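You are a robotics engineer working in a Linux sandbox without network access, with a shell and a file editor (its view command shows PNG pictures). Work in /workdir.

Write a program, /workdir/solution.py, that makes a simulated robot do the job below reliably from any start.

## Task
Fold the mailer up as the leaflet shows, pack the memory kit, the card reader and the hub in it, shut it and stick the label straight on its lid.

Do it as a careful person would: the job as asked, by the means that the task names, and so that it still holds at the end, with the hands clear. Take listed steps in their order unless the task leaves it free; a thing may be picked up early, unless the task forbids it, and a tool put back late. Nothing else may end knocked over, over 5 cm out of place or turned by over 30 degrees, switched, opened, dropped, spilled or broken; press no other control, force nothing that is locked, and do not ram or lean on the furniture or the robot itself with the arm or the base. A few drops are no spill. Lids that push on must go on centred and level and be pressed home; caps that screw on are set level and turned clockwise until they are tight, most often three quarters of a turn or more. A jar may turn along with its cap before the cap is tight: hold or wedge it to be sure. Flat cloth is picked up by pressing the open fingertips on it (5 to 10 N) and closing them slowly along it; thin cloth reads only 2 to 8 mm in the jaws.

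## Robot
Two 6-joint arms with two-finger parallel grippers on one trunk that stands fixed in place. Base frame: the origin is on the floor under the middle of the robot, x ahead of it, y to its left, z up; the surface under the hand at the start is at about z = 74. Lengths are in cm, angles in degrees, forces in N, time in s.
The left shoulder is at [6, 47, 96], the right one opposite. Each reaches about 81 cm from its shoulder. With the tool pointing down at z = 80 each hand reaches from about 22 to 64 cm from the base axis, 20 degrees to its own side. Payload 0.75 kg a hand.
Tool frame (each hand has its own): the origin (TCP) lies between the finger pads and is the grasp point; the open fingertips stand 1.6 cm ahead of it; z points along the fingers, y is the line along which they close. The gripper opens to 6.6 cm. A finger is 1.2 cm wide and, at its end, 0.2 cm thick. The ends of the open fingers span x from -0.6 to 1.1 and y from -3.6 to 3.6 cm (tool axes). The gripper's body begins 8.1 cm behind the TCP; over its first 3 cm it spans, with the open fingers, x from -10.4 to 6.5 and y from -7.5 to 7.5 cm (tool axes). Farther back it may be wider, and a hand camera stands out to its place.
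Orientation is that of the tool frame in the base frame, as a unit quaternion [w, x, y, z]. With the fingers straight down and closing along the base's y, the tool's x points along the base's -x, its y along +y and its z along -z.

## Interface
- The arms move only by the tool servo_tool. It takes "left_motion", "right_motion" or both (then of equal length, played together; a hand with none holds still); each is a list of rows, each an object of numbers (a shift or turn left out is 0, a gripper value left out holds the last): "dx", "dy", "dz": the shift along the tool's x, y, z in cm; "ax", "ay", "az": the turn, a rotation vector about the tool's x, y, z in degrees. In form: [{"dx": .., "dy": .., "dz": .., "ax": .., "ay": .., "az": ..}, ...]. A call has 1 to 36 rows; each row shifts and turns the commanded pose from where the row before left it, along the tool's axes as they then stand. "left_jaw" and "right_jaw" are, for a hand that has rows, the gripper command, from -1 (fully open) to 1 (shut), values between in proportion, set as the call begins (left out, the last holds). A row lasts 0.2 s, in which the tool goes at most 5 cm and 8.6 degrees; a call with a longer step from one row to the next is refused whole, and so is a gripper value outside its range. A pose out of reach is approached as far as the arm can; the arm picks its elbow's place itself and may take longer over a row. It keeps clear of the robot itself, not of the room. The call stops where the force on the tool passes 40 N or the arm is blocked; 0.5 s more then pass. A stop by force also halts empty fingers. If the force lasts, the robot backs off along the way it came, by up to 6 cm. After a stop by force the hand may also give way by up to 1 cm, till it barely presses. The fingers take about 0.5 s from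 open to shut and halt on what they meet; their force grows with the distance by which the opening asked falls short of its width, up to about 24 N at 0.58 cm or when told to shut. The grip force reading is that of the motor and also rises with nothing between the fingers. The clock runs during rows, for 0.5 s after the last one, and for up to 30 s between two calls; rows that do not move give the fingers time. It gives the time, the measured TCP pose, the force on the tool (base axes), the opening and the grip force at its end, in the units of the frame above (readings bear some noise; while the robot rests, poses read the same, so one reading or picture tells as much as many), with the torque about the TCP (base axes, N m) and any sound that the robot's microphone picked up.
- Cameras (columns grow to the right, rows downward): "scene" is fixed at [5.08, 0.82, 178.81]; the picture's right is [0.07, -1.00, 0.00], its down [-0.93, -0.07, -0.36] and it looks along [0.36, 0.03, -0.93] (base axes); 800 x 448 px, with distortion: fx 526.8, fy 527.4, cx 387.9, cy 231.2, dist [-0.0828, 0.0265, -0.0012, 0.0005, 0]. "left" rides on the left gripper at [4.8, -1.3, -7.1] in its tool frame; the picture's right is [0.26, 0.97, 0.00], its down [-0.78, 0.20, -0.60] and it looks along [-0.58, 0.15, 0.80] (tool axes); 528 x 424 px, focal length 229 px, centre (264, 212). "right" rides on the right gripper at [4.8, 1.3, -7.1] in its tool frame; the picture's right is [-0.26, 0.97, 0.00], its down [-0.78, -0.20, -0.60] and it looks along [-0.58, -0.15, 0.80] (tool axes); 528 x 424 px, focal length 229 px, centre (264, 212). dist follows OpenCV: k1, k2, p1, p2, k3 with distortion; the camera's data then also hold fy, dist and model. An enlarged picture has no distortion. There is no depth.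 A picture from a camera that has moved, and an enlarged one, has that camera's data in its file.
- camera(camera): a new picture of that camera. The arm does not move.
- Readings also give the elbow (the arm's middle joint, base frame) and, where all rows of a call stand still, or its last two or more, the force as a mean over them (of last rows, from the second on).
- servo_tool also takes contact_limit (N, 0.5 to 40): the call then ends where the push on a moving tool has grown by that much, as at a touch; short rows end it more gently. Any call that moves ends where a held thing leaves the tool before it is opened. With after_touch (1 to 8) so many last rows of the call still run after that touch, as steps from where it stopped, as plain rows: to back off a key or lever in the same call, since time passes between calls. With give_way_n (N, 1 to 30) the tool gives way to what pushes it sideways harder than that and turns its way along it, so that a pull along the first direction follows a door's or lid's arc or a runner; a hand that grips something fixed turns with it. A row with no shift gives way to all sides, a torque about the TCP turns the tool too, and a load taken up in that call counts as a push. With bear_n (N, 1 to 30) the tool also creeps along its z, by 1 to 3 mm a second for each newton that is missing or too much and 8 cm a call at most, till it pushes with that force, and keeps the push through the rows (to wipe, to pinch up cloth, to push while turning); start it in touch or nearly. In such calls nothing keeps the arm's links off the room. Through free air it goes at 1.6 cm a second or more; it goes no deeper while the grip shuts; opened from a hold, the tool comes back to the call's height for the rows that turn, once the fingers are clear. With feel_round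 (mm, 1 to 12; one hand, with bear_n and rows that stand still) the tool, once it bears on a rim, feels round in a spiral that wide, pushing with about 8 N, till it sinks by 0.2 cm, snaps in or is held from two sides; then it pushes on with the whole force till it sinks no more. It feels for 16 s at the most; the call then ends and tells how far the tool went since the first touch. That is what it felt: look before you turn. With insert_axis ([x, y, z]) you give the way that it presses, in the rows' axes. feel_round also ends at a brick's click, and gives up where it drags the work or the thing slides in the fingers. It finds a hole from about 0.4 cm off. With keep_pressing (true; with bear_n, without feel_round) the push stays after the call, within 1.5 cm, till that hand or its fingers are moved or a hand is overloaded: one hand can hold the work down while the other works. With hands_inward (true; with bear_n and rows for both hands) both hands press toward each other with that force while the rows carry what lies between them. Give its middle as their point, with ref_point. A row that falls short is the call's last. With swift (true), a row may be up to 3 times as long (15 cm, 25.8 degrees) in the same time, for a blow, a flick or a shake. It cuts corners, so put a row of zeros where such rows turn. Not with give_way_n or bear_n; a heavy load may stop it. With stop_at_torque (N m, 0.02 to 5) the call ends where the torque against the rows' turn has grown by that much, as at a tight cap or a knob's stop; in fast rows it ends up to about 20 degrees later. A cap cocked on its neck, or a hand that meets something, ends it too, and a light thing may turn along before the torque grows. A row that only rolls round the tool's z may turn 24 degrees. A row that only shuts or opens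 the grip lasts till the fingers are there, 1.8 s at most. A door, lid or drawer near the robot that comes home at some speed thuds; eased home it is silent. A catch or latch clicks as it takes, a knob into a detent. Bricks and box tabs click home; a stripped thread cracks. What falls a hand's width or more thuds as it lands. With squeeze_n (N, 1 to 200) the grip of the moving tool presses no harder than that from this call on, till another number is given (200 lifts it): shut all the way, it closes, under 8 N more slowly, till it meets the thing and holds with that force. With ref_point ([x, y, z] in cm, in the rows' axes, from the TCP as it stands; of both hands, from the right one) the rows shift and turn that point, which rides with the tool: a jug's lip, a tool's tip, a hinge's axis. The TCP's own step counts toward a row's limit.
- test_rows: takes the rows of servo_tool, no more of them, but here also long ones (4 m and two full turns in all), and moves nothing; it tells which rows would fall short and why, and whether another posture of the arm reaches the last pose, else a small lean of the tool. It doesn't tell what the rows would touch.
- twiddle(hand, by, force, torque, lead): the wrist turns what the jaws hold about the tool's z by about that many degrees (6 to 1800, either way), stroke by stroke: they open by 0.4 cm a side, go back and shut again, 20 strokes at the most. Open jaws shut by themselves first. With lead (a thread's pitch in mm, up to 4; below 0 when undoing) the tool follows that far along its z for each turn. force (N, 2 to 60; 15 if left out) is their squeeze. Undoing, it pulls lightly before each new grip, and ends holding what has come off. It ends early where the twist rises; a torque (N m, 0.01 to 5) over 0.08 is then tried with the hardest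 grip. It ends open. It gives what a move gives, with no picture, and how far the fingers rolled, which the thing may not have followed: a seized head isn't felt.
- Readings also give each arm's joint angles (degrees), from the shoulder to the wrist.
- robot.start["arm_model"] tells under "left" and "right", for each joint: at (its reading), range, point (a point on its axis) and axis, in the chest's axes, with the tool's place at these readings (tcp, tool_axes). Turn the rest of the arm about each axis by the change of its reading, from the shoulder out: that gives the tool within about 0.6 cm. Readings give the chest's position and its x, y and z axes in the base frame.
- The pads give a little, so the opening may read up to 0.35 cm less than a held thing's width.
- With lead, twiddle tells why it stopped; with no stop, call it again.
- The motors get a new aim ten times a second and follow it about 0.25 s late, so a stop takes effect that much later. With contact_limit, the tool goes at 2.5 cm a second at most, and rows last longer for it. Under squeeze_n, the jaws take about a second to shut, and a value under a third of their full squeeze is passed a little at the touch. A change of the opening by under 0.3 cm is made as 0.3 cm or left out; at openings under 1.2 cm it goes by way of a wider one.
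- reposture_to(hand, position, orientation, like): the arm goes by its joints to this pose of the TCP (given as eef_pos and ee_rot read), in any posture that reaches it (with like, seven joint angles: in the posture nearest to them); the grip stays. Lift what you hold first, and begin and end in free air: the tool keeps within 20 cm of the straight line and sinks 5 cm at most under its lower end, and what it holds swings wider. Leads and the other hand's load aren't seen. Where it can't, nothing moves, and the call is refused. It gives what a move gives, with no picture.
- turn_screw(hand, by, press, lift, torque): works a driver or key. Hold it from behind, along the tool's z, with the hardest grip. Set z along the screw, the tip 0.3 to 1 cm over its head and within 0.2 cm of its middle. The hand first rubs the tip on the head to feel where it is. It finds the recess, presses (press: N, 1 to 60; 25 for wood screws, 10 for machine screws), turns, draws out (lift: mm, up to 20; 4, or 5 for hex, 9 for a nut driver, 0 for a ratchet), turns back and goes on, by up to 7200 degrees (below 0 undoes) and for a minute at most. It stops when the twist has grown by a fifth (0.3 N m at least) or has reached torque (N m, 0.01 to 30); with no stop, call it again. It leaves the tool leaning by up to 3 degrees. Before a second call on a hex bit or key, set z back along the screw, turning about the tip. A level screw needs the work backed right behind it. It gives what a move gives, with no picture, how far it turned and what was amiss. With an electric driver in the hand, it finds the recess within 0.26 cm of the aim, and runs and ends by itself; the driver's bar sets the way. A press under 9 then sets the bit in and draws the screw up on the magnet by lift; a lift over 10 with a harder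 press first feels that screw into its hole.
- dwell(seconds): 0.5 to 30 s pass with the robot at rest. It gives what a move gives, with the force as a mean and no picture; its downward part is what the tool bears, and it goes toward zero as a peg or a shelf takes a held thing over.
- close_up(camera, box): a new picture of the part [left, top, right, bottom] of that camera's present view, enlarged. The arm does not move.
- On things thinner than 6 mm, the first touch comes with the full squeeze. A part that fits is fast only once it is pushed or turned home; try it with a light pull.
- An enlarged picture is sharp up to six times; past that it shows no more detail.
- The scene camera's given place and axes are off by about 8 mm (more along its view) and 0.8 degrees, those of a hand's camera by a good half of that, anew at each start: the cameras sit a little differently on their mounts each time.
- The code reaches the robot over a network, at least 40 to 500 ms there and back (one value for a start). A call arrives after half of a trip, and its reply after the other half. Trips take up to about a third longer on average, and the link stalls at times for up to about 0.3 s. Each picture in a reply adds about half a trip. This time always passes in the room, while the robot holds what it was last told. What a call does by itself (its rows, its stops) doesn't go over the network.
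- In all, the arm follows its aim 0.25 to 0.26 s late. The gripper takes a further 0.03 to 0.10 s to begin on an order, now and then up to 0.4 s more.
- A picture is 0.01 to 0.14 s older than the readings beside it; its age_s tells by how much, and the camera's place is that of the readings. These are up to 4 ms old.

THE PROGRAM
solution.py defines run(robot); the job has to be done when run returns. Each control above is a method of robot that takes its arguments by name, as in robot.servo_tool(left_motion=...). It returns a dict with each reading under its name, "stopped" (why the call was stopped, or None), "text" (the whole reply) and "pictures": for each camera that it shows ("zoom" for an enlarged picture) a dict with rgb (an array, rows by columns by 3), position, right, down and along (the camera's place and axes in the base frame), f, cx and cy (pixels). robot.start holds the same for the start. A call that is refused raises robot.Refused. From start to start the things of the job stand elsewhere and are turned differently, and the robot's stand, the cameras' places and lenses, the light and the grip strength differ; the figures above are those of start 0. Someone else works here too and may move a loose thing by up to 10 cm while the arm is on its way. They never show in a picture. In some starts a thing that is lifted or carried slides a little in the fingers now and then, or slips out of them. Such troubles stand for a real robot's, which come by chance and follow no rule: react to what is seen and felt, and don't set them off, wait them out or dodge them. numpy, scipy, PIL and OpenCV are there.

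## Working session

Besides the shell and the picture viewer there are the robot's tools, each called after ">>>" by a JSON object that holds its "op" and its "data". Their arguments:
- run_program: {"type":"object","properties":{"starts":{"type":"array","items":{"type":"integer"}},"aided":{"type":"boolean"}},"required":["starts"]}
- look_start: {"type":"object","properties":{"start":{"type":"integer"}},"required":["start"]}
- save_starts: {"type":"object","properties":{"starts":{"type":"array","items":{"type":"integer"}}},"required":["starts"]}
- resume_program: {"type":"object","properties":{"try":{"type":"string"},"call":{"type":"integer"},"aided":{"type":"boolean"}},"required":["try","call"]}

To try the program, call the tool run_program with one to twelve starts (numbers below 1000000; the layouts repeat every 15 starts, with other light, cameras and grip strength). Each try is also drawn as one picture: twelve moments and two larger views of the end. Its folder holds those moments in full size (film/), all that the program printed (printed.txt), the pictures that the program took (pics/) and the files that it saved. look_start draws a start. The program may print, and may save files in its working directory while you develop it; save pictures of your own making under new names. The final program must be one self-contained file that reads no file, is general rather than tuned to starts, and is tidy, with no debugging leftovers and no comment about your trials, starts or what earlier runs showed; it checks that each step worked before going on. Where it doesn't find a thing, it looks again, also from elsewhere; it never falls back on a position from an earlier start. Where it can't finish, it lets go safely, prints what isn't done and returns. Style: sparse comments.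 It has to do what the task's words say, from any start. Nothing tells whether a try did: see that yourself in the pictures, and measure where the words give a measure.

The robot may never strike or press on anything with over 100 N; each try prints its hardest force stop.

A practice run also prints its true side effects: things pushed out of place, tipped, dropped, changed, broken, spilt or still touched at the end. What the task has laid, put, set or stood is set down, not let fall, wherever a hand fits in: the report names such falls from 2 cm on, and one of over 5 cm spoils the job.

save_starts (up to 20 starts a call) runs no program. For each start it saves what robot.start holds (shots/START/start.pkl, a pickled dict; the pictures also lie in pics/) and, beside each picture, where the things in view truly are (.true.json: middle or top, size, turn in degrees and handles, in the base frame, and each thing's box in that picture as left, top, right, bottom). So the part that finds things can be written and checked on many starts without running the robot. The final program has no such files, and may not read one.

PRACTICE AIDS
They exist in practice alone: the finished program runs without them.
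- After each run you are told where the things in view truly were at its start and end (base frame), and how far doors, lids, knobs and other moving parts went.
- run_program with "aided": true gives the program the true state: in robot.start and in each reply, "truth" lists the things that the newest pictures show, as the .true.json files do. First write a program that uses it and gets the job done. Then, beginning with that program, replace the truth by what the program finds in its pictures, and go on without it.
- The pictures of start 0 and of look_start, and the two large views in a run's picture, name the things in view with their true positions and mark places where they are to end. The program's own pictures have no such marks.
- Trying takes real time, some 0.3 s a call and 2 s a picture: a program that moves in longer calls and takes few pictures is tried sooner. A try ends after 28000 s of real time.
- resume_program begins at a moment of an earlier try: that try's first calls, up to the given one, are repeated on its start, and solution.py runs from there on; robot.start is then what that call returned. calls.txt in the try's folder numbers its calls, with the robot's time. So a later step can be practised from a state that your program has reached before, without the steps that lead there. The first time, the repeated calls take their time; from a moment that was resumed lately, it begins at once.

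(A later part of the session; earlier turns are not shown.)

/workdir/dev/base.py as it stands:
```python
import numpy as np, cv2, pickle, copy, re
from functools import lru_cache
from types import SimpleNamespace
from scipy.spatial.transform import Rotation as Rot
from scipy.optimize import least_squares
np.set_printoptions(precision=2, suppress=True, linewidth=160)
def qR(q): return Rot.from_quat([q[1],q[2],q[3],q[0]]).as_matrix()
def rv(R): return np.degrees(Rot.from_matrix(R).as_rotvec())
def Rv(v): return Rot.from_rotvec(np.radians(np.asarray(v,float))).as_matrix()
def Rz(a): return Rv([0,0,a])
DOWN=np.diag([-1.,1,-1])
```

```bash
cd /workdir; ls -la dev; wc -l dev/*.py; cat dev/mk.sh
```

```text
total 300
drwxr-xr-x 2 agent agent  4096 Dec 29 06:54 .
drwxr-xr-x 8 agent agent  4096 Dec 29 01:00 ..
-rw-r--r-- 1 agent agent   526 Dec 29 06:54 base.py
-rw-r--r-- 1 agent agent   834 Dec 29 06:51 dbg.py
-rw-r--r-- 1 agent agent  2236 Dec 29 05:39 dry.py
-rw-r--r-- 1 agent agent  1543 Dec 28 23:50 e1.py
-rw-r--r-- 1 agent agent  1025 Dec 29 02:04 e10.py
-rw-r--r-- 1 agent agent   728 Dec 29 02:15 e11.py
-rw-r--r-- 1 agent agent   112 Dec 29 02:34 e12.py
-rw-r--r-- 1 agent agent   321 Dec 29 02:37 e13.py
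-rw-r--r-- 1 agent agent   614 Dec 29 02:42 e14.py
-rw-r--r-- 1 agent agent   349 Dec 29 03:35 e15.py
-rw-r--r-- 1 agent agent   450 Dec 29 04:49 e16.py
-rw-r--r-- 1 agent agent   332 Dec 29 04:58 e17.py
-rw-r--r-- 1 agent agent   432 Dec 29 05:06 e18.py
-rw-r--r-- 1 agent agent   154 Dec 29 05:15 e19.py
-rw-r--r-- 1 agent agent   756 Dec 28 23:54 e2.py
-rw-r--r-- 1 agent agent   148 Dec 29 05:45 e20.py
-rw-r--r-- 1 agent agent   684 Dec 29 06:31 e21.py
-rw-r--r-- 1 agent agent   317 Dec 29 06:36 e22.py
-rw-r--r-- 1 agent agent  1451 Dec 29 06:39 e23.py
-rw-r--r-- 1 agent agent   590 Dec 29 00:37 e3.py
-rw-r--r-- 1 agent agent   745 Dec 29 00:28 e4.py
-rw-r--r-- 1 agent agent  1074 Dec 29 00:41 e5.py
-rw-r--r-- 1 agent agent  1570 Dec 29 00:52 e6.py
-rw-r--r-- 1 agent agent   131 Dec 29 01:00 e7.py
-rw-r--r-- 1 agent agent  1596 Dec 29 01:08 e8.py
-rw-r--r-- 1 agent agent  1517 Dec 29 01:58 e9.py
-rw-r--r-- 1 agent agent  4095 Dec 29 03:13 ex.py
-rw-r--r-- 1 agent agent  4095 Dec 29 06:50 ex_066.py
-rw-r--r-- 1 agent agent 16990 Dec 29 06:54 fold.py
-rw-r--r-- 1 agent agent 20641 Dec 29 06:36 job.py
-rw-r--r-- 1 agent agent 14313 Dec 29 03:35 job_042.py
-rw-r--r-- 1 agent agent 20641 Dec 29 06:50 job_066.py
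-rw-r--r-- 1 agent agent  1932 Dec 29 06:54 kin.py
-rw-r--r-- 1 agent agent   154 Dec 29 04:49 l.sh
-rwxr-xr-x 1 agent agent   302 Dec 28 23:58 last.sh
-rw-r--r-- 1 agent agent  1764 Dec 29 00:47 lay.py
-rw-r--r-- 1 agent agent   390 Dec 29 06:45 lay2.py
-rw-r--r-- 1 agent agent   164 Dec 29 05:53 lf.sh
-rw-r--r-- 1 agent agent   237 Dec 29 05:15 ls.sh
-rw-r--r-- 1 agent agent    92 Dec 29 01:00 mk.sh
-rw-r--r-- 1 agent agent  2590 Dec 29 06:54 model.py
-rw-r--r-- 1 agent agent  3095 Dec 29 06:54 model_066.py
-rw-r--r-- 1 agent agent   579 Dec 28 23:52 mont.py
-rw-r--r-- 1 agent agent  6953 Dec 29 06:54 mot.py
-rw-r--r-- 1 agent agent  7132 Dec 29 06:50 mot_066.py
-rw-r--r-- 1 agent agent  2567 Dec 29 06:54 place.py
-rw-r--r-- 1 agent agent  1419 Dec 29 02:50 plan.py
-rw-r--r-- 1 agent agent   512 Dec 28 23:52 rect.py
-rw-r--r-- 1 agent agent 12021 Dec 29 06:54 vis.py
-rw-r--r-- 1 agent agent  8412 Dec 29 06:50 vis_066.py
    11 dev/base.py
    12 dev/dbg.py
    34 dev/dry.py
    31 dev/e1.py
    18 dev/e10.py
    11 dev/e11.py
     3 dev/e12.py
     7 dev/e13.py
     8 dev/e14.py
     8 dev/e15.py
     9 dev/e16.py
     7 dev/e17.py
     7 dev/e18.py
     3 dev/e19.py
    19 dev/e2.py
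     3 dev/e20.py
     9 dev/e21.py
     5 dev/e22.py
    13 dev/e23.py
    13 dev/e3.py
    14 dev/e4.py
    18 dev/e5.py
    24 dev/e6.py
     2 dev/e7.py
    26 dev/e8.py
    26 dev/e9.py
    61 dev/ex.py
    61 dev/ex_066.py
   212 dev/fold.py
   237 dev/job.py
   176 dev/job_042.py
   237 dev/job_066.py
    34 dev/kin.py
    24 dev/lay.py
     8 dev/lay2.py
    42 dev/model.py
    49 dev/model_066.py
    13 dev/mont.py
   110 dev/mot.py
   112 dev/mot_066.py
    39 dev/place.py
    24 dev/plan.py
    10 dev/rect.py
   166 dev/vis.py
   130 dev/vis_066.py
  2086 total
cd /workdir/dev; cat base.py kin.py model.py vis.py mot.py job.py ex.py $@ > ../solution.py
```

```bash
cd /workdir/dev; cat base.py kin.py model.py
```

```text
import numpy as np, cv2, pickle, copy, re
from functools import lru_cache
from types import SimpleNamespace
from scipy.spatial.transform import Rotation as Rot
from scipy.optimize import least_squares
np.set_printoptions(precision=2, suppress=True, linewidth=160)
def qR(q): return Rot.from_quat([q[1],q[2],q[3],q[0]]).as_matrix()
def rv(R): return np.degrees(Rot.from_matrix(R).as_rotvec())
def Rv(v): return Rot.from_rotvec(np.radians(np.asarray(v,float))).as_matrix()
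def Rz(a): return Rv([0,0,a])
DOWN=np.diag([-1.,1,-1])
class Chain:
    """Forward and inverse kinematics of one arm, joint angles in degrees."""
    def __init__(s, model, chest):
        keep=[0,1,3,4,5,6]
        s.at=np.array(model['at'])[keep]; s.range=np.array(model['range'])[keep]
        s.point=np.array(model['point'])[keep]+chest
        s.axis=np.array(model['axis'])[keep]; s.axis/=np.linalg.norm(s.axis,axis=1)[:,None]
        s.tcp=np.array(model['tcp'])+chest
        u,_,vt=np.linalg.svd(np.array(model['tool_axes']).T); s.R=u@vt
    def frames(s,q):
        R=np.eye(3); t=np.zeros(3); pts=[]; axs=[]
        for a,p,d in zip(s.axis,s.point,np.radians(q-s.at)):
            pts.append(R@p+t); axs.append(R@a)
            S=cv2.Rodrigues(a*d)[0]; t=t+R@(p-S@p); R=R@S
        return R@s.tcp+t,R@s.R,np.array(pts),np.array(axs)
    def fk(s,q): return s.frames(q)[:2]
    def spare(s,tcp,along):
        """By how much the wrist could go farther out, for tool points and the directions of their fingers."""
        _,_,P,_=s.frames(np.array([0,s.range[1,1]-2,90,0,0,0])); shoulder,elbow,wrist=P[[1,2,4]]
        upper,fore=np.linalg.norm(elbow-shoulder),np.linalg.norm(wrist-elbow)
        W=tcp-along*np.linalg.norm(s.tcp-s.point[4])-shoulder; rise=W[...,2]-(elbow-shoulder)[2]
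        bent=np.hypot(*(elbow-shoulder)[:2])+np.sqrt(np.maximum(fore**2-rise**2,0))
        far=np.where(rise<fore*(elbow-shoulder)[2]/upper,bent,99)
        return np.minimum(far,np.sqrt(np.maximum((upper+fore-1.5)**2-W[...,2]**2,0)))-np.hypot(W[...,0],W[...,1])
    def ik(s,pose,q):
        q=np.array(q,float)
        for _ in range(30):
            p,R,pts,axs=s.frames(q)
            e=np.r_[pose[0]-p,rv(pose[1]@R.T)]
            if np.abs(e).max()<1e-3: break
            J=np.vstack([np.cross(axs,p-pts).T*np.pi/180,axs.T])
            d=np.linalg.solve(J.T@J+1e-5*np.eye(6),J.T@e)
            q=np.clip(q+d*min(1,20/np.abs(d).max()),s.range[:,0]+2,s.range[:,1]-2)
        return q
def _half(side):
    m=lambda P:[(side*u,v) for u,v in P]; n='R' if side>0 else 'L'; ax=(0,-side,0)
    ear=[(8.99,5.75),(13.4,5.75),(13.87,6.2),(13.87,10.15),(11.3,11.55),(8.99,11.55)]
    return {'outer'+n:('floor',(side*9.33,0),ax,m([(9.33,-5.52),(15.84,-5.52),(15.84,5.52),(9.33,5.52)])),
            'top'+n:('outer'+n,(side*15.84,0),ax,m([(15.84,-5.2),(16.5,-5.1),(16.5,5.1),(15.84,5.2)])),
            'inner'+n:('top'+n,(side*16.5,0),ax,m([(16.5,-5.1),(22.7,-4.82),(22.7,4.82),(16.5,5.1)])),
            'earF'+n:('front',(side*8.99,0),ax,m([(u,-v) for u,v in ear])),
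            'earB'+n:('back',(side*8.99,0),ax,m(ear)),
            'wing'+n:('lid',(side*8.14,0),ax,m([(8.14,12.1),(9.3,12.4),(10.4,12.9),(11.4,13.65),(12.3,14.6),(13.72,16.7),(13.72,19.75),(8.14,21.7)]))}
def _rect(u,v0,v1): return [(-u,v0),(u,v0),(u,v1),(-u,v1)]
PANELS={'floor':(None,(0,0),(1,0,0),_rect(9.33,-5.41,5.41)),
        'front':('floor',(0,-5.41),(-1,0,0),_rect(8.99,-11.8,-5.41)),
        'back':('floor',(0,5.41),(1,0,0),_rect(8.99,5.41,11.87)),
        'lid':('back',(0,11.87),(1,0,0),_rect(8.17,11.87,22.25)),
        'flap':('lid',(0,22.25),(1,0,0),[(-7.68,22.25),(7.68,22.25),(7.68,26.2),(7.1,27.6),(5.7,28.2),(-5.7,28.2),(-7.1,27.6),(-7.68,26.2)]),
        **_half(1),**_half(-1)}
def panel_frames(ang):
    T={None:(np.eye(3),np.zeros(3))}
    for n,(par,h,ax,_) in PANELS.items():
        R,t=T[par]; S=cv2.Rodrigues(np.array(ax,float)*np.radians(ang.get(n,0)))[0]; h=np.array([*h,.15])
        T[n]=R@S,t+R@(h-S@h)
    return T
def on_panel(ang,n,u,v,w=.15):
    R,t=panel_frames(ang)[n]; return R@[u,v,w]+t
def _hull(a,b,step=2.):
    n=lambda d:np.linspace(0,1,int(d/step)+2)
    out=[]
    for t in n(abs(a[4]-b[4])):
        x0,x1,y0,y1,z=np.array(a)*(1-t)+np.array(b)*t
        out+=[(x0+(x1-x0)*i,y0+(y1-y0)*j,z) for i in n(x1-x0) for j in n(y1-y0) if t in(0,1) or i in(0,1) or j in (0,1)]
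    return np.array(out)
@lru_cache(None)
def _hand(h,width):
    o=width/2; cy=-1.4 if h=='left' else 1.4
    finger=_hull((-.6,.6,o,o+.2,1.6),(-2.5,2.5,o+.3,o+2.7,-4.7))
    return np.vstack([finger,finger*[1,-1,1],_hull((-2.2,2.2,-7.5,7.5,-8.1),(-3,3,-7.5,7.5,-11)),
                      _hull((4.2,6.5,cy-1.2,cy+1.2,-6.6),(3,6.5,cy-1.2,cy+1.2,-9.2)),_hull((-9,-6,-2.2,2.2,-9.5),(-10.5,-2,-2.2,2.2,-14))])
def hand_parts(h,width): return _hand(h,round(width))
def ori(az,tu=0,tv=0):
    # fingers down, hand camera toward azimuth az, top leaning to +u by tu and to +v by tv
    return Rv([-tv,0,0])@Rv([0,tu,0])@Rz(az+180)@DOWN
def cs(a): return np.cos(np.radians(a)),np.sin(np.radians(a))
```

```bash
cd /workdir/dev; cat vis.py mot.py
```

```text
TABLE=74.
def ramp(x,a,b): return np.clip((x-a)/(b-a),0,1)
class View:
    """A picture, white-balanced on the mat, with its camera; fix is a turn and a shift that correct the camera's place."""
    def __init__(s,pic,sd=(.8,.8)):
        s.pic=pic; s.pos0=s.pivot=np.array(pic['position'],float); s.fix=np.zeros(6); s.sd=np.repeat(sd,3); s.cache={}
        u,_,vt=np.linalg.svd(np.array([pic['right'],pic['down'],pic['along']],float).T); s.R0=u@vt
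        im=cv2.GaussianBlur(pic['rgb'].astype(np.float32),(0,0),.8)+8; tint=np.log(im/im[...,1:2]); s.level=160
        mat=(np.abs(tint[...,0]+.17)<.13)&(np.abs(tint[...,2]+.08)<.1)&(im[...,1]>100)
        if mat.mean()>.03: im*=np.exp(np.clip([-.14,0,-.08]-np.median(tint[mat],0),-.1,.1)).astype(np.float32); s.level=np.percentile(im[...,1][mat],75)
        s.red=np.log(im[...,0]/im[...,1]); s.blue=np.log(im[...,2]/im[...,1]); s.im=im-8; s.shape=im.shape[:2]
        s.lit=ramp(s.im.max(2),28,42); s.mat=ramp(s.red,-.02,-.07)*ramp(s.red,-.6,-.45)*ramp(s.blue,.12,.05)*s.lit
    def maps(s,colours):
        if colours not in s.cache: s.cache[colours]=[m.astype(np.float32) for m in colours(s)]
        return s.cache[colours]
    def place(s,fix=None):
        fix=s.fix if fix is None else fix; S=cv2.Rodrigues(np.radians(fix[:3]))[0]
        return s.pivot+S@(s.pos0-s.pivot)+fix[3:],S@s.R0
    def local(s,P,fix=None):
        p,R=s.place(fix); return (P-p)@R
    def pixel(s,Q):
        c=s.pic; z=np.maximum(Q[...,2],.5); x,y=Q[...,0]/z,Q[...,1]/z
        if 'dist' in c:
            k1,k2,p1,p2,k3=c['dist']; r=np.minimum(x*x+y*y,1.5); k=1+r*(k1+r*(k2+r*k3))
            x,y=x*k+2*p1*x*y+p2*(r+2*x*x),y*k+p1*(r+2*y*y)+2*p2*x*y
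        return np.stack([c['cx']-.5+c['f']*x,c['cy']-.5+c.get('fy',c['f'])*y],-1)
    def project(s,P,fix=None): return s.pixel(s.local(P,fix))
    def sample(s,im,px):
        px=np.asarray(px,np.float32); q=px.reshape(len(px),-1,2)
        return cv2.remap(im,q[...,0],q[...,1],cv2.INTER_LINEAR).reshape(px.shape[:-1]+im.shape[2:])
    def fill(s,mask,P,value=1):
        Q=s.local(P); near=Q[:,2]<1
        if near.all(): return
        if near.any():
            a,b=Q[near][:,None],Q[~near][None]
            Q=np.vstack([Q[~near],(a+(b-a)*((1-a[...,2])/(b[...,2]-a[...,2]))[...,None]).reshape(-1,3)])
        cv2.fillConvexPoly(mask,cv2.convexHull(np.int32(np.round(s.pixel(Q)*8))),value,shift=3)
def card_colours(v):
    """How much each pixel looks like the thing, how much like its background, and a signal that falls across its edge."""
    card=ramp(v.red,0,.05)*ramp(v.red,.55,.45)*ramp(v.blue,-.04,-.09)*ramp(v.blue,-.75,-.6)*v.lit
    return card,v.mat,v.im[...,0]-v.im[...,1]
def hues(v):
    red=ramp(v.red,.25,.38)*ramp(v.red+v.blue,.15,.28); blue=ramp(v.blue,.13,.24)*ramp(v.red,0,-.1); bright=v.im[...,1]/v.level
    yellow=ramp(v.blue+2*v.red,-.12,-.24)*ramp(v.blue,-.22,-.32)*ramp(v.red,-.1,-.04)*ramp(bright,.45,.6)
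    cyan=ramp(v.red,-.19,-.27)*ramp(v.blue,-.03,.02)*ramp(v.blue,.24,.15)*ramp(bright,.7,.9)
    return red*v.lit,blue*v.lit,np.maximum(yellow,cyan)
def item_colours(v):
    vivid=np.max(v.maps(hues),0); return vivid,(1-vivid)*ramp(v.im[...,1],45,60),np.ptp(v.im,axis=2)
def label_colours(v):
    white=ramp(v.im.min(2)/v.level,.95,1.08)*ramp(np.hypot(v.red,v.blue),.13,.08)
    return white,(1-white)*ramp(v.im[...,1],45,60),v.im.min(2)
def tray_colours(v): return 1-v.mat,v.mat,v.im[...,0]-v.im[...,1]
class Shape:
    """Flat parts of one thickness, to be matched with their outline in pictures."""
    def __init__(s,parts,thick,colours):
        s.parts=[np.array(p,float) for p in parts]; s.thick=thick; s.colours=colours; edges=[]
        for i,A in enumerate(s.parts):
            for a,b in zip(A,np.roll(A,-1,0)):
                L=np.linalg.norm(b-a); k=max(1,int(L/.45)); t=(b-a)/L; o=np.array([t[1],-t[0]]); o*=np.sign(o@(a-A.mean(0)))
                edges+=[(i,*(a+(b-a)*(j+.5)/k),*t,*o) for j in range(k)]
        s.edges=np.array(edges)
    def frames(s,st): return (Rz(st['yaw'])@Rv([st.get('roll',0),st.get('pitch',0),0]))[None],np.array([[st['x'],st['y'],st['z']]])
    def mask(s,view,st):
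        mask=np.zeros(view.shape,np.uint8)
        for A,R,t in zip(s.parts,*s.frames(st)): view.fill(mask,np.array([(u,v,w) for u,v in A for w in(0,s.thick)])@R.T+t)
        return mask
    def outline(s,view,st):
        R,t=s.frames(st); E=s.edges; i=E[:,0].astype(int); z=np.zeros((len(i),1))
        def world(p): return np.einsum('nij,nj->ni',R[i],p)+t[i]
        p=np.hstack([E[:,1:3],z+s.thick/2]); Q=view.local(world(p)); px=view.pixel(Q)
        d=view.project(world(p+.1*np.hstack([E[:,3:5],z])))-px
        n=np.c_[d[:,1],-d[:,0]]/(np.linalg.norm(d,axis=1)[:,None]+1e-9)
        n*=np.sign(((view.project(world(p+.1*np.hstack([E[:,5:7],z])))-px)*n).sum(1)+1e-9)[:,None]
        p[:,2]+=s.thick/2*np.sign(((view.project(world(p+[0,0,.1]))-px)*n).sum(1)); px=view.project(world(p))
        mask=s.mask(view,st).astype(np.float32); h,w=mask.shape
        ok=(Q[:,2]>2)&(px>3).all(1)&(px<[w-4,h-4]).all(1)&(view.sample(mask,px[:,None]+n[:,None]*np.array([2,3.5])[:,None]).max(1)<.3)
        return i[ok],p[ok],px[ok],n[ok],Q[ok,2]/view.pic['f']
    def find_edges(s,view,px,n,reach):
        k=np.arange(-reach-4,reach+5.); line=px[:,None]+n[:,None]*k[:,None]; j=np.arange(4,len(k)-4); r=np.arange(len(px))
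        inside,outside,signal=(view.sample(im,line) for im in view.maps(s.colours))
        score=np.minimum((inside[:,j-2]+inside[:,j-3])/2,(outside[:,j+2]+outside[:,j+3])/2)
        best=((score>.6)*((signal[:,j-1]-signal[:,j+1])+30)/(1+(k[j]/reach)**2*2)).argmax(1)
        w=best[:,None]+4+np.arange(-2,3); g=np.maximum(signal[r[:,None],w-1]-signal[r[:,None],w+1],0)**2+1e-6
        return (g*k[w]).sum(1)/g.sum(1),score[r,best]>.6
    def fit(s,views,st,sd,reaches=(16,10,6,4,3)):
        """Fits the entries of st named in sd, and the views' fixes, to the outline."""
        keys=list(sd); st={**dict.fromkeys(keys,0.),**st}; m=len(keys)
        x0=np.r_[[st[k] for k in keys],np.concatenate([v.fix for v in views])]; x=x0.copy()
        prior=np.r_[[sd[k] for k in keys],np.concatenate([v.sd for v in views])]
        def state(x): return {**st,**dict(zip(keys,map(float,x)))}
        def residual(x):
            R,t=s.frames(state(x))
            return np.concatenate([((v.project(np.einsum('nij,nj->ni',R[i],p)+t[i],x[m+6*k:m+6*k+6])-px)*n).sum(1)/noise for k,(v,(i,p,px,n,noise)) in enumerate(zip(views,found))])
        for reach in reaches:
            found=[]; total=0
            for v in views:
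                i,p,px,n,size=s.outline(v,state(x)); total+=len(i)
                d,ok=s.find_edges(v,px,n,reach) if len(i) else (np.zeros(0),np.zeros(0,bool))
                found.append((i[ok],p[ok],(px+n*d[:,None])[ok],n[ok],np.hypot(.5,.04/size[ok])))
            r=residual(x); J=np.array([(residual(x+e)-r)/.01 for e in np.eye(len(x))*.01]).T; dx=np.zeros(len(x))
            for _ in range(6):
                w=1/(1+((r+J@dx)/(reach/2.5))**2)/(reach/3)**2/4
                H=J.T@(J*w[:,None])+np.diag(prior**-2.); dx=-np.linalg.solve(H,J.T@(w*r)+(x-x0)/prior**2)
            x+=dx
            for k,v in enumerate(views): v.fix=x[m+6*k:m+6*k+6].copy()
        r=residual(x); hits=int((np.abs(r)<2).sum())
        return state(x),dict(hits=hits,share=hits/max(total,1),rms=np.sqrt(np.mean(np.minimum(r*r,9))) if len(r) else 9,sd=dict(zip(keys,np.sqrt(np.diag(np.linalg.inv(H))))),found=found)
    def search(s,views,st,span,turn,step=1.):
        """The best place on a grid about st: the thing's colour inside the outline, the background's outside."""
        c=np.array([st['x'],st['y'],TABLE]); R,t=s.frames(st); probes=[]
        for v in views:
            i,p,px,n,_=s.outline(v,st); k=slice(None,None,max(1,len(i)//90)); inside,outside,_=v.maps(s.colours)
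            if not len(i): continue
            P=(np.einsum('nij,nj->ni',R[i],p)+t[i])[k]; d=n[k]@v.place()[1][:,:2].T*.7*step
            probes.append((v,inside-outside,np.vstack([P-d,P+d])-c,np.repeat([1.,-1],len(P))))
        if not probes: return st
        g=np.arange(-span,span+.01,step); shifts=np.array([(x,y,0) for x in g for y in g]); best=(-1e9,0,0)
        for a in np.arange(-turn,turn+.01,3*step):
            score=sum(v.sample(im,v.project((P@Rz(a).T+c)[None]+shifts[:,None]))@sign for v,im,P,sign in probes)
            best=max(best,(score.max(),a,score.argmax()))
        return {**st,'x':st['x']+shifts[best[2],0],'y':st['y']+shifts[best[2],1],'yaw':st['yaw']+best[1]}
class Slab(Shape):
    def __init__(s,size,colours,hue=None):
        s.half=np.array(size[:2])/2; s.hue=hue; super().__init__([s.half*[(-1,-1),(1,-1),(1,1),(-1,1)]],size[2],colours)
    def locate(s,views,z,xs,ys,cell=.4):
        """Where in the given ranges of x and y the slab lies flat with its foot at z, and how well it shows."""
        x,y=np.meshgrid(np.arange(xs[0]-16,xs[1]+16,cell),np.arange(ys[0]-16,ys[1]+16,cell),indexing='ij'); own=ring=seen=0; best=(-9,0,0)
        for v in views:
            Q=v.local(np.stack([x,y,x*0+z+s.thick*.8],-1)); px=np.where(Q[...,2:]>2,v.pixel(Q),-9); inside,outside,_=v.maps(s.colours)
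            own=own+v.sample(inside if s.hue is None else v.maps(hues)[s.hue],px); ring=ring+v.sample(inside,px); seen=seen+v.sample(inside+outside,px)
        grid=np.stack(np.meshgrid(*[np.arange(-15,15.01,cell)]*2,indexing='ij'),-1); allowed=(x>xs[0])&(x<xs[1])&(y>ys[0])&(y<ys[1])
        for yaw in range(-180,0,4):
            d=(np.abs(grid@Rz(yaw)[:2,:2])-s.half).max(2); kernels=[np.float32(k/k.sum()) for k in((d<0)&(d>-1.2),(d>.2)&(d<1.6))]
            score=np.where(allowed,cv2.filter2D(own/np.maximum(seen,1),-1,kernels[0])-cv2.filter2D(ring/np.maximum(seen,1),-1,kernels[1]),-9)
            best=max(best,(score.max(),yaw,score.argmax()))
        return dict(x=x.flat[best[2]],y=y.flat[best[2]],z=z,yaw=best[1]),best[0]
class Mailer(Shape):
    def __init__(s):
        super().__init__([p[3] for p in PANELS.values()],.3,card_colours); u,v=np.abs(s.edges[:,1]),s.edges[:,2]
        s.edges=s.edges[~((u>22.6)&(np.abs(np.abs(v)-2.8)<1.2)|(v<-11.7)&(u<1.3))]
    def frames(s,st):
        G=Rz(st['yaw']); c=np.array([st['x'],st['y'],TABLE]); T=panel_frames(st)
        return np.array([G@T[n][0] for n in PANELS]),np.array([G@T[n][1]+c for n in PANELS])
MAILER=Mailer(); LABEL=Slab((6,8,0),label_colours); TRAY=Slab((17,24,.8),tray_colours)
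ITEMS={'memory kit':Slab((14,4.6,1.6),item_colours,0),'card reader':Slab((11,5,1.6),item_colours,1),'hub':Slab((12,4,1.6),item_colours,2)}
FINGER=np.array([[1.59,1.56,-2],[.81,.04,1.68],[-.17,0,1.6],[-1.42,.33,-2]])
def finger_outline(width):
    out=[]
    for side in(1,-1):
        for a,b,n,t0,t1 in zip(FINGER,FINGER[1:],(16,5,16),(0,.15,0),(1,.9,1)):
            out+=[[*((a+(b-a)*t+[0,width/2,0])*[1,side,1]),*((b-a)*[1,side,1]),side] for t in t0+(t1-t0)*(np.arange(n)+.5)/n]
    return np.array(out)
MOUNT_SD=np.repeat([.4,.5],3)
def fit_mount(view,grey,eye,width):
    """How the hand camera sits on the gripper, from the open fingers' dark outline; returns the fix and its residual function."""
    S=finger_outline(width); x=np.zeros(6); r=np.arange(len(S))
    proj=lambda x,P:view.pixel((P-eye[0]-x[3:])@Rv(x[:3])@eye[1])
    for reach in(44,36,30,20,12,8,5,3):
        px=proj(x,S[:,:3]); t=proj(x,S[:,:3]+.01*S[:,3:6])-px; n=np.c_[-t[:,1],t[:,0]]*S[:,6:]; n/=np.linalg.norm(n,axis=1)[:,None]
        k=np.arange(-reach-4,reach+5.); g=view.sample(grey,px[:,None]+n[:,None]*k[:,None]); j=np.arange(4,len(k)-4)
        step=(g[:,j+2]-g[:,j-2])*(g[:,j-3]<75)*(g[:,j+3]>85); best=(step/(1+(k[j]/reach)**2)).argmax(1)
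        w=best[:,None]+4+np.arange(-2,3); e=np.maximum(g[r[:,None],w+1]-g[r[:,None],w-1],0)**2+1e-6
        ok=step[r,best]>35; px=px+n*((e*k[w]).sum(1)/e.sum(1))[:,None]
        res=lambda x,ok=ok,px=px,n=n:((proj(x,S[ok,:3])-px[ok])*n[ok]).sum(1)/.7
        x=least_squares(lambda x:np.r_[res(x),x/MOUNT_SD],x,loss='soft_l1',f_scale=reach/3,max_nfev=8).x
    return x,res
FRICTION=np.array([.3,.58,.53,.28,.18,.36])
STIFF=np.radians([71,250,240,60,75,16])
HANDS=('left','right')
SIDE={'left':-1,'right':1}
class Stuck(Exception): pass
class Arm:
    def __init__(s,name,start):
        s.name=name; s.model=Chain(start['arm_model'][name],np.array(start['chest position'])); s.chain=s.model
        s.read(start); s.aim=s.q.copy(); s.slip=np.array([0,-1.,0,0,0,0]); s.force=np.zeros(3); s.tip=np.array([.32,0,1.6])
        s.cmd=s.model.fk(s.command(s.aim))
        v=View(start['pictures'][name]); p,R=s.model.fk(s.q); s.eye=R.T@(v.pos0-p),R.T@v.R0; s.fix=np.zeros(15)
    def corrected(s,fix):
        c=copy.copy(s.model); c.at=c.at-fix[:6]; c.point=c.point+fix[12:]; c.tcp=c.tcp+fix[12:]; return c
    def camera(s,q,fix=None):
        fix=s.fix if fix is None else fix; p,R=s.corrected(fix).fk(q)
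        return p+R@(s.eye[0]+fix[9:12]),R@Rv(fix[6:9])@s.eye[1],p
    def read(s,r):
        q=np.array(r[s.name+'_joint angles'])[[0,1,3,4,5,6]]
        s.raw=np.array(r[s.name+'_eef_pos']),qR(r[s.name+'_ee_rot'])
        s.q=.5*(q+s.model.ik(s.raw,q)); s.width=r[s.name+'_grip_width']
    def command(s,q):
        p,R,pts,axs=s.model.frames(q)
        def torque(x,f,n=6): return np.einsum('ij,ij->i',np.cross(x-pts,f),axs)/100*(np.arange(6)<n)
        sag=torque(pts[2],[0,0,-4.],2)+torque(pts[4],[0,0,-5.],4)+torque(p-12*R[:,2],[0,0,-1.])
        return q+FRICTION*s.slip+(torque(p+R@s.tip,s.force)-sag)/STIFF
    def step(s,pose,force):
        q=s.chain.ik(pose,s.aim); s.slip=np.clip(s.slip+(q-s.aim)/.12,-1,1); s.aim=q; s.force=force
        return s.model.fk(s.command(q))
    def row(s,to):
        p,R=s.cmd; s.cmd=to
        return dict(zip(('dx','dy','dz','ax','ay','az'),map(float,(*(R.T@(to[0]-p)),*rv(R.T@to[1])))))
    def pose(s): return s.chain.fk(s.aim)
    def now(s): return s.chain.fk(s.q)
def line(a,b,n):
    d=rv(a[1].T@b[1]); return [(a[0]+(b[0]-a[0])*t,a[1]@Rv(d*t)) for t in np.arange(1,n+1)/n]
def steps(a,b,step): return np.linspace(a,b,int(np.ceil(abs(b-a)/step))+1)[1:]
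class Bot:
    """Moves the fingertips through points given in the mailer's frame."""
    clicks=0; carrying=False
    def __init__(s,robot):
        s.robot=robot; s.r=robot.start; s.arm={h:Arm(h,s.r) for h in HANDS}; s.st=dict(x=36.,y=4.,yaw=-90.); s.scene_fix=np.zeros(6)
        s.scene=s.r['pictures']['scene']; s.held={}; s.frame()
    def frame(s,st=None):
        st=st or s.st; s.c=np.array([st['x'],st['y'],TABLE]); s.G=Rz(st['yaw'])
    def play(s,paths,forces,jaw=None,free=False,**kw):
        todo={h:[s.arm[h].step((s.c+s.G@(p-R@s.arm[h].tip),s.G@R),f) for (p,R),f in zip(v,forces[h])] for h,v in paths.items()}; tries=0
        while any(todo.values()):
            last={h:s.arm[h].cmd for h in todo}; cmds={h:[] for h in todo}
            for to in zip(*todo.values()):
                n=max(max(np.linalg.norm(b[0]-a[0])/4.8,np.linalg.norm(rv(a[1].T@b[1]))/8.4,1) for a,b in zip(last.values(),to))
                for h,b in zip(todo,to): cmds[h]+=line(last[h],b,int(np.ceil(n))); last[h]=b
            before={h:a.cmd for h,a in s.arm.items()}
            s.r=s.robot.servo_tool(**{h+'_motion':[s.arm[h].row(c) for c in v[:36]] for h,v in cmds.items()},**{h+'_jaw':float(np.clip(1-w/3.3,-1,1)) for h,w in(jaw or {}).items()},**kw)
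            stop=s.r['stopped']; s.clicks+=s.r['text'].count('click'); todo={h:v[36:] for h,v in cmds.items()}
            for a in s.arm.values(): a.read(s.r)
            if not stop: continue
            for a in s.arm.values(): a.cmd=a.raw
            tries+=1
            if s.carrying or 'left the tool' not in s.r['text'] or tries>3:
                for a in s.arm.values(): a.aim=a.q.copy(); a.force=np.zeros(3)
                return stop
            k=int(re.search(r'stopped in row (\d+)',s.r['text'] +'stopped in row 1').group(1))-1; n=len(next(iter(cmds.values())))
            todo={h:[cmds[h][i] if h in cmds else before[h] for i in[k,*range(k,n)]] for h in HANDS}
        if free:
            for h in paths:
                a=s.arm[h]; a.cmd=a.model.fk(a.command(a.aim)+.6*(a.q-a.aim)*(np.abs(a.slip)>.99))
    def at(s,h,real=False):
        a=s.arm[h]; p,R=a.now() if real else a.pose(); return s.G.T@(p+R@a.tip-s.c),s.G.T@R
    def lag(s,h): return s.at(h,True)[0]-s.at(h)[0]
    def tip(s,**t):
        for h,y in t.items(): s.arm[h].tip=np.array([.32,y,1.6])
    def mv(s,step=3.,jaw=None,force={},free=False,turn=6.,kw={},rows=2,**to):
        to={h:v if isinstance(v,list) else [v] for h,v in to.items()}
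        segs=max(map(len,to.values())); cur={h:s.at(h) for h in to}; paths={h:[] for h in to}
        for i in range(segs):
            nxt={h:v[min(i,len(v)-1)] for h,v in to.items()}
            nxt={h:(cur[h][0] if p is None else np.array(p,float),cur[h][1] if R is None else R) for h,(p,R) in nxt.items()}
            n=max(max(np.linalg.norm(nxt[h][0]-cur[h][0])/step,np.linalg.norm(rv(cur[h][1].T@nxt[h][1]))/turn,1 if segs>1 else rows) for h in to)
            for h in to: paths[h]+=line(cur[h],nxt[h],int(np.ceil(n)))
            cur=nxt
        forces={}
        for h,v in paths.items():
            f0=s.arm[h].force; f1=s.G@np.array(force[h],float) if h in force else f0
            forces[h]=[f0+(f1-f0)*min(1,(k+1)/min(len(v),4)) for k in range(len(v))]
        return s.play(paths,forces,jaw,free,**kw)
    def path(s,A,jaw=None,**fn):
        P={h:[f(a) for a in A] for h,f in fn.items()}
        return s.play({h:[(np.array(p[0],float),p[1]) for p in v] for h,v in P.items()},{h:[s.G@np.array(p[2],float) for p in v] for h,v in P.items()},jaw)
    def press(s,**f): return s.mv(rows=4,force=f,**{h:(None,None) for h in f})
    def grip(s,**j): return s.mv(rows=3,jaw=j,**{h:(None,None) for h in j})
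    def land(s,**to):
        for z in (4,1.2): s.mv(free=True,step=2 if z==4 else 1,**{h:(np.add(p,[0,0,z]),R) for h,(p,R) in to.items()})
        return s.mv(step=.4,**to)
    def feel(s,h,p,R):
        p=np.array([p[0],p[1],0.]); a=s.arm[h]; s.land(**{h:(p+[0,0,.3],R)})
        for z in(-.2,-.5,-.8):
            s.mv(step=.15,force={h:(0,0,-4)},**{h:(p+[0,0,z],R)})
            if s.lag(h)[2]>.15: break
        dz=s.at(h,True)[0][2]; a.fix[14]-=dz; a.chain=a.corrected(a.fix)
        s.mv(force={h:(0,0,-1)},**{h:(p,R)})
    def hand_view(s,h,sd=(.3,.15)):
        a=s.arm[h]; r=s.robot.camera(camera=h); v=View(r['pictures'][h],sd=sd); v.q=a.q.copy()
        v.pos0,v.R0,v.pivot=a.camera(v.q); return v
    def scene_view(s,P=None,size=None,sd=(.1,.1)):
        if P is None: pic=s.robot.camera(camera='scene')['pictures']['scene']
        else:
            v=View(s.scene); v.fix=s.scene_fix; x,y=v.project(np.array(P,float)); H,W=v.shape
            h=min(v.pic['f']*size/v.local(P)[2]/2,H/2); w=h*W/H; x=np.clip(x,w,W-w); y=np.clip(y,h,H-h)
            pic=s.robot.close_up(camera='scene',box=[int(x-w),int(y-h),int(x+w),int(y+h)])['pictures']['zoom']
        v=View(pic,sd=sd); v.fix=s.scene_fix.copy(); return v
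```

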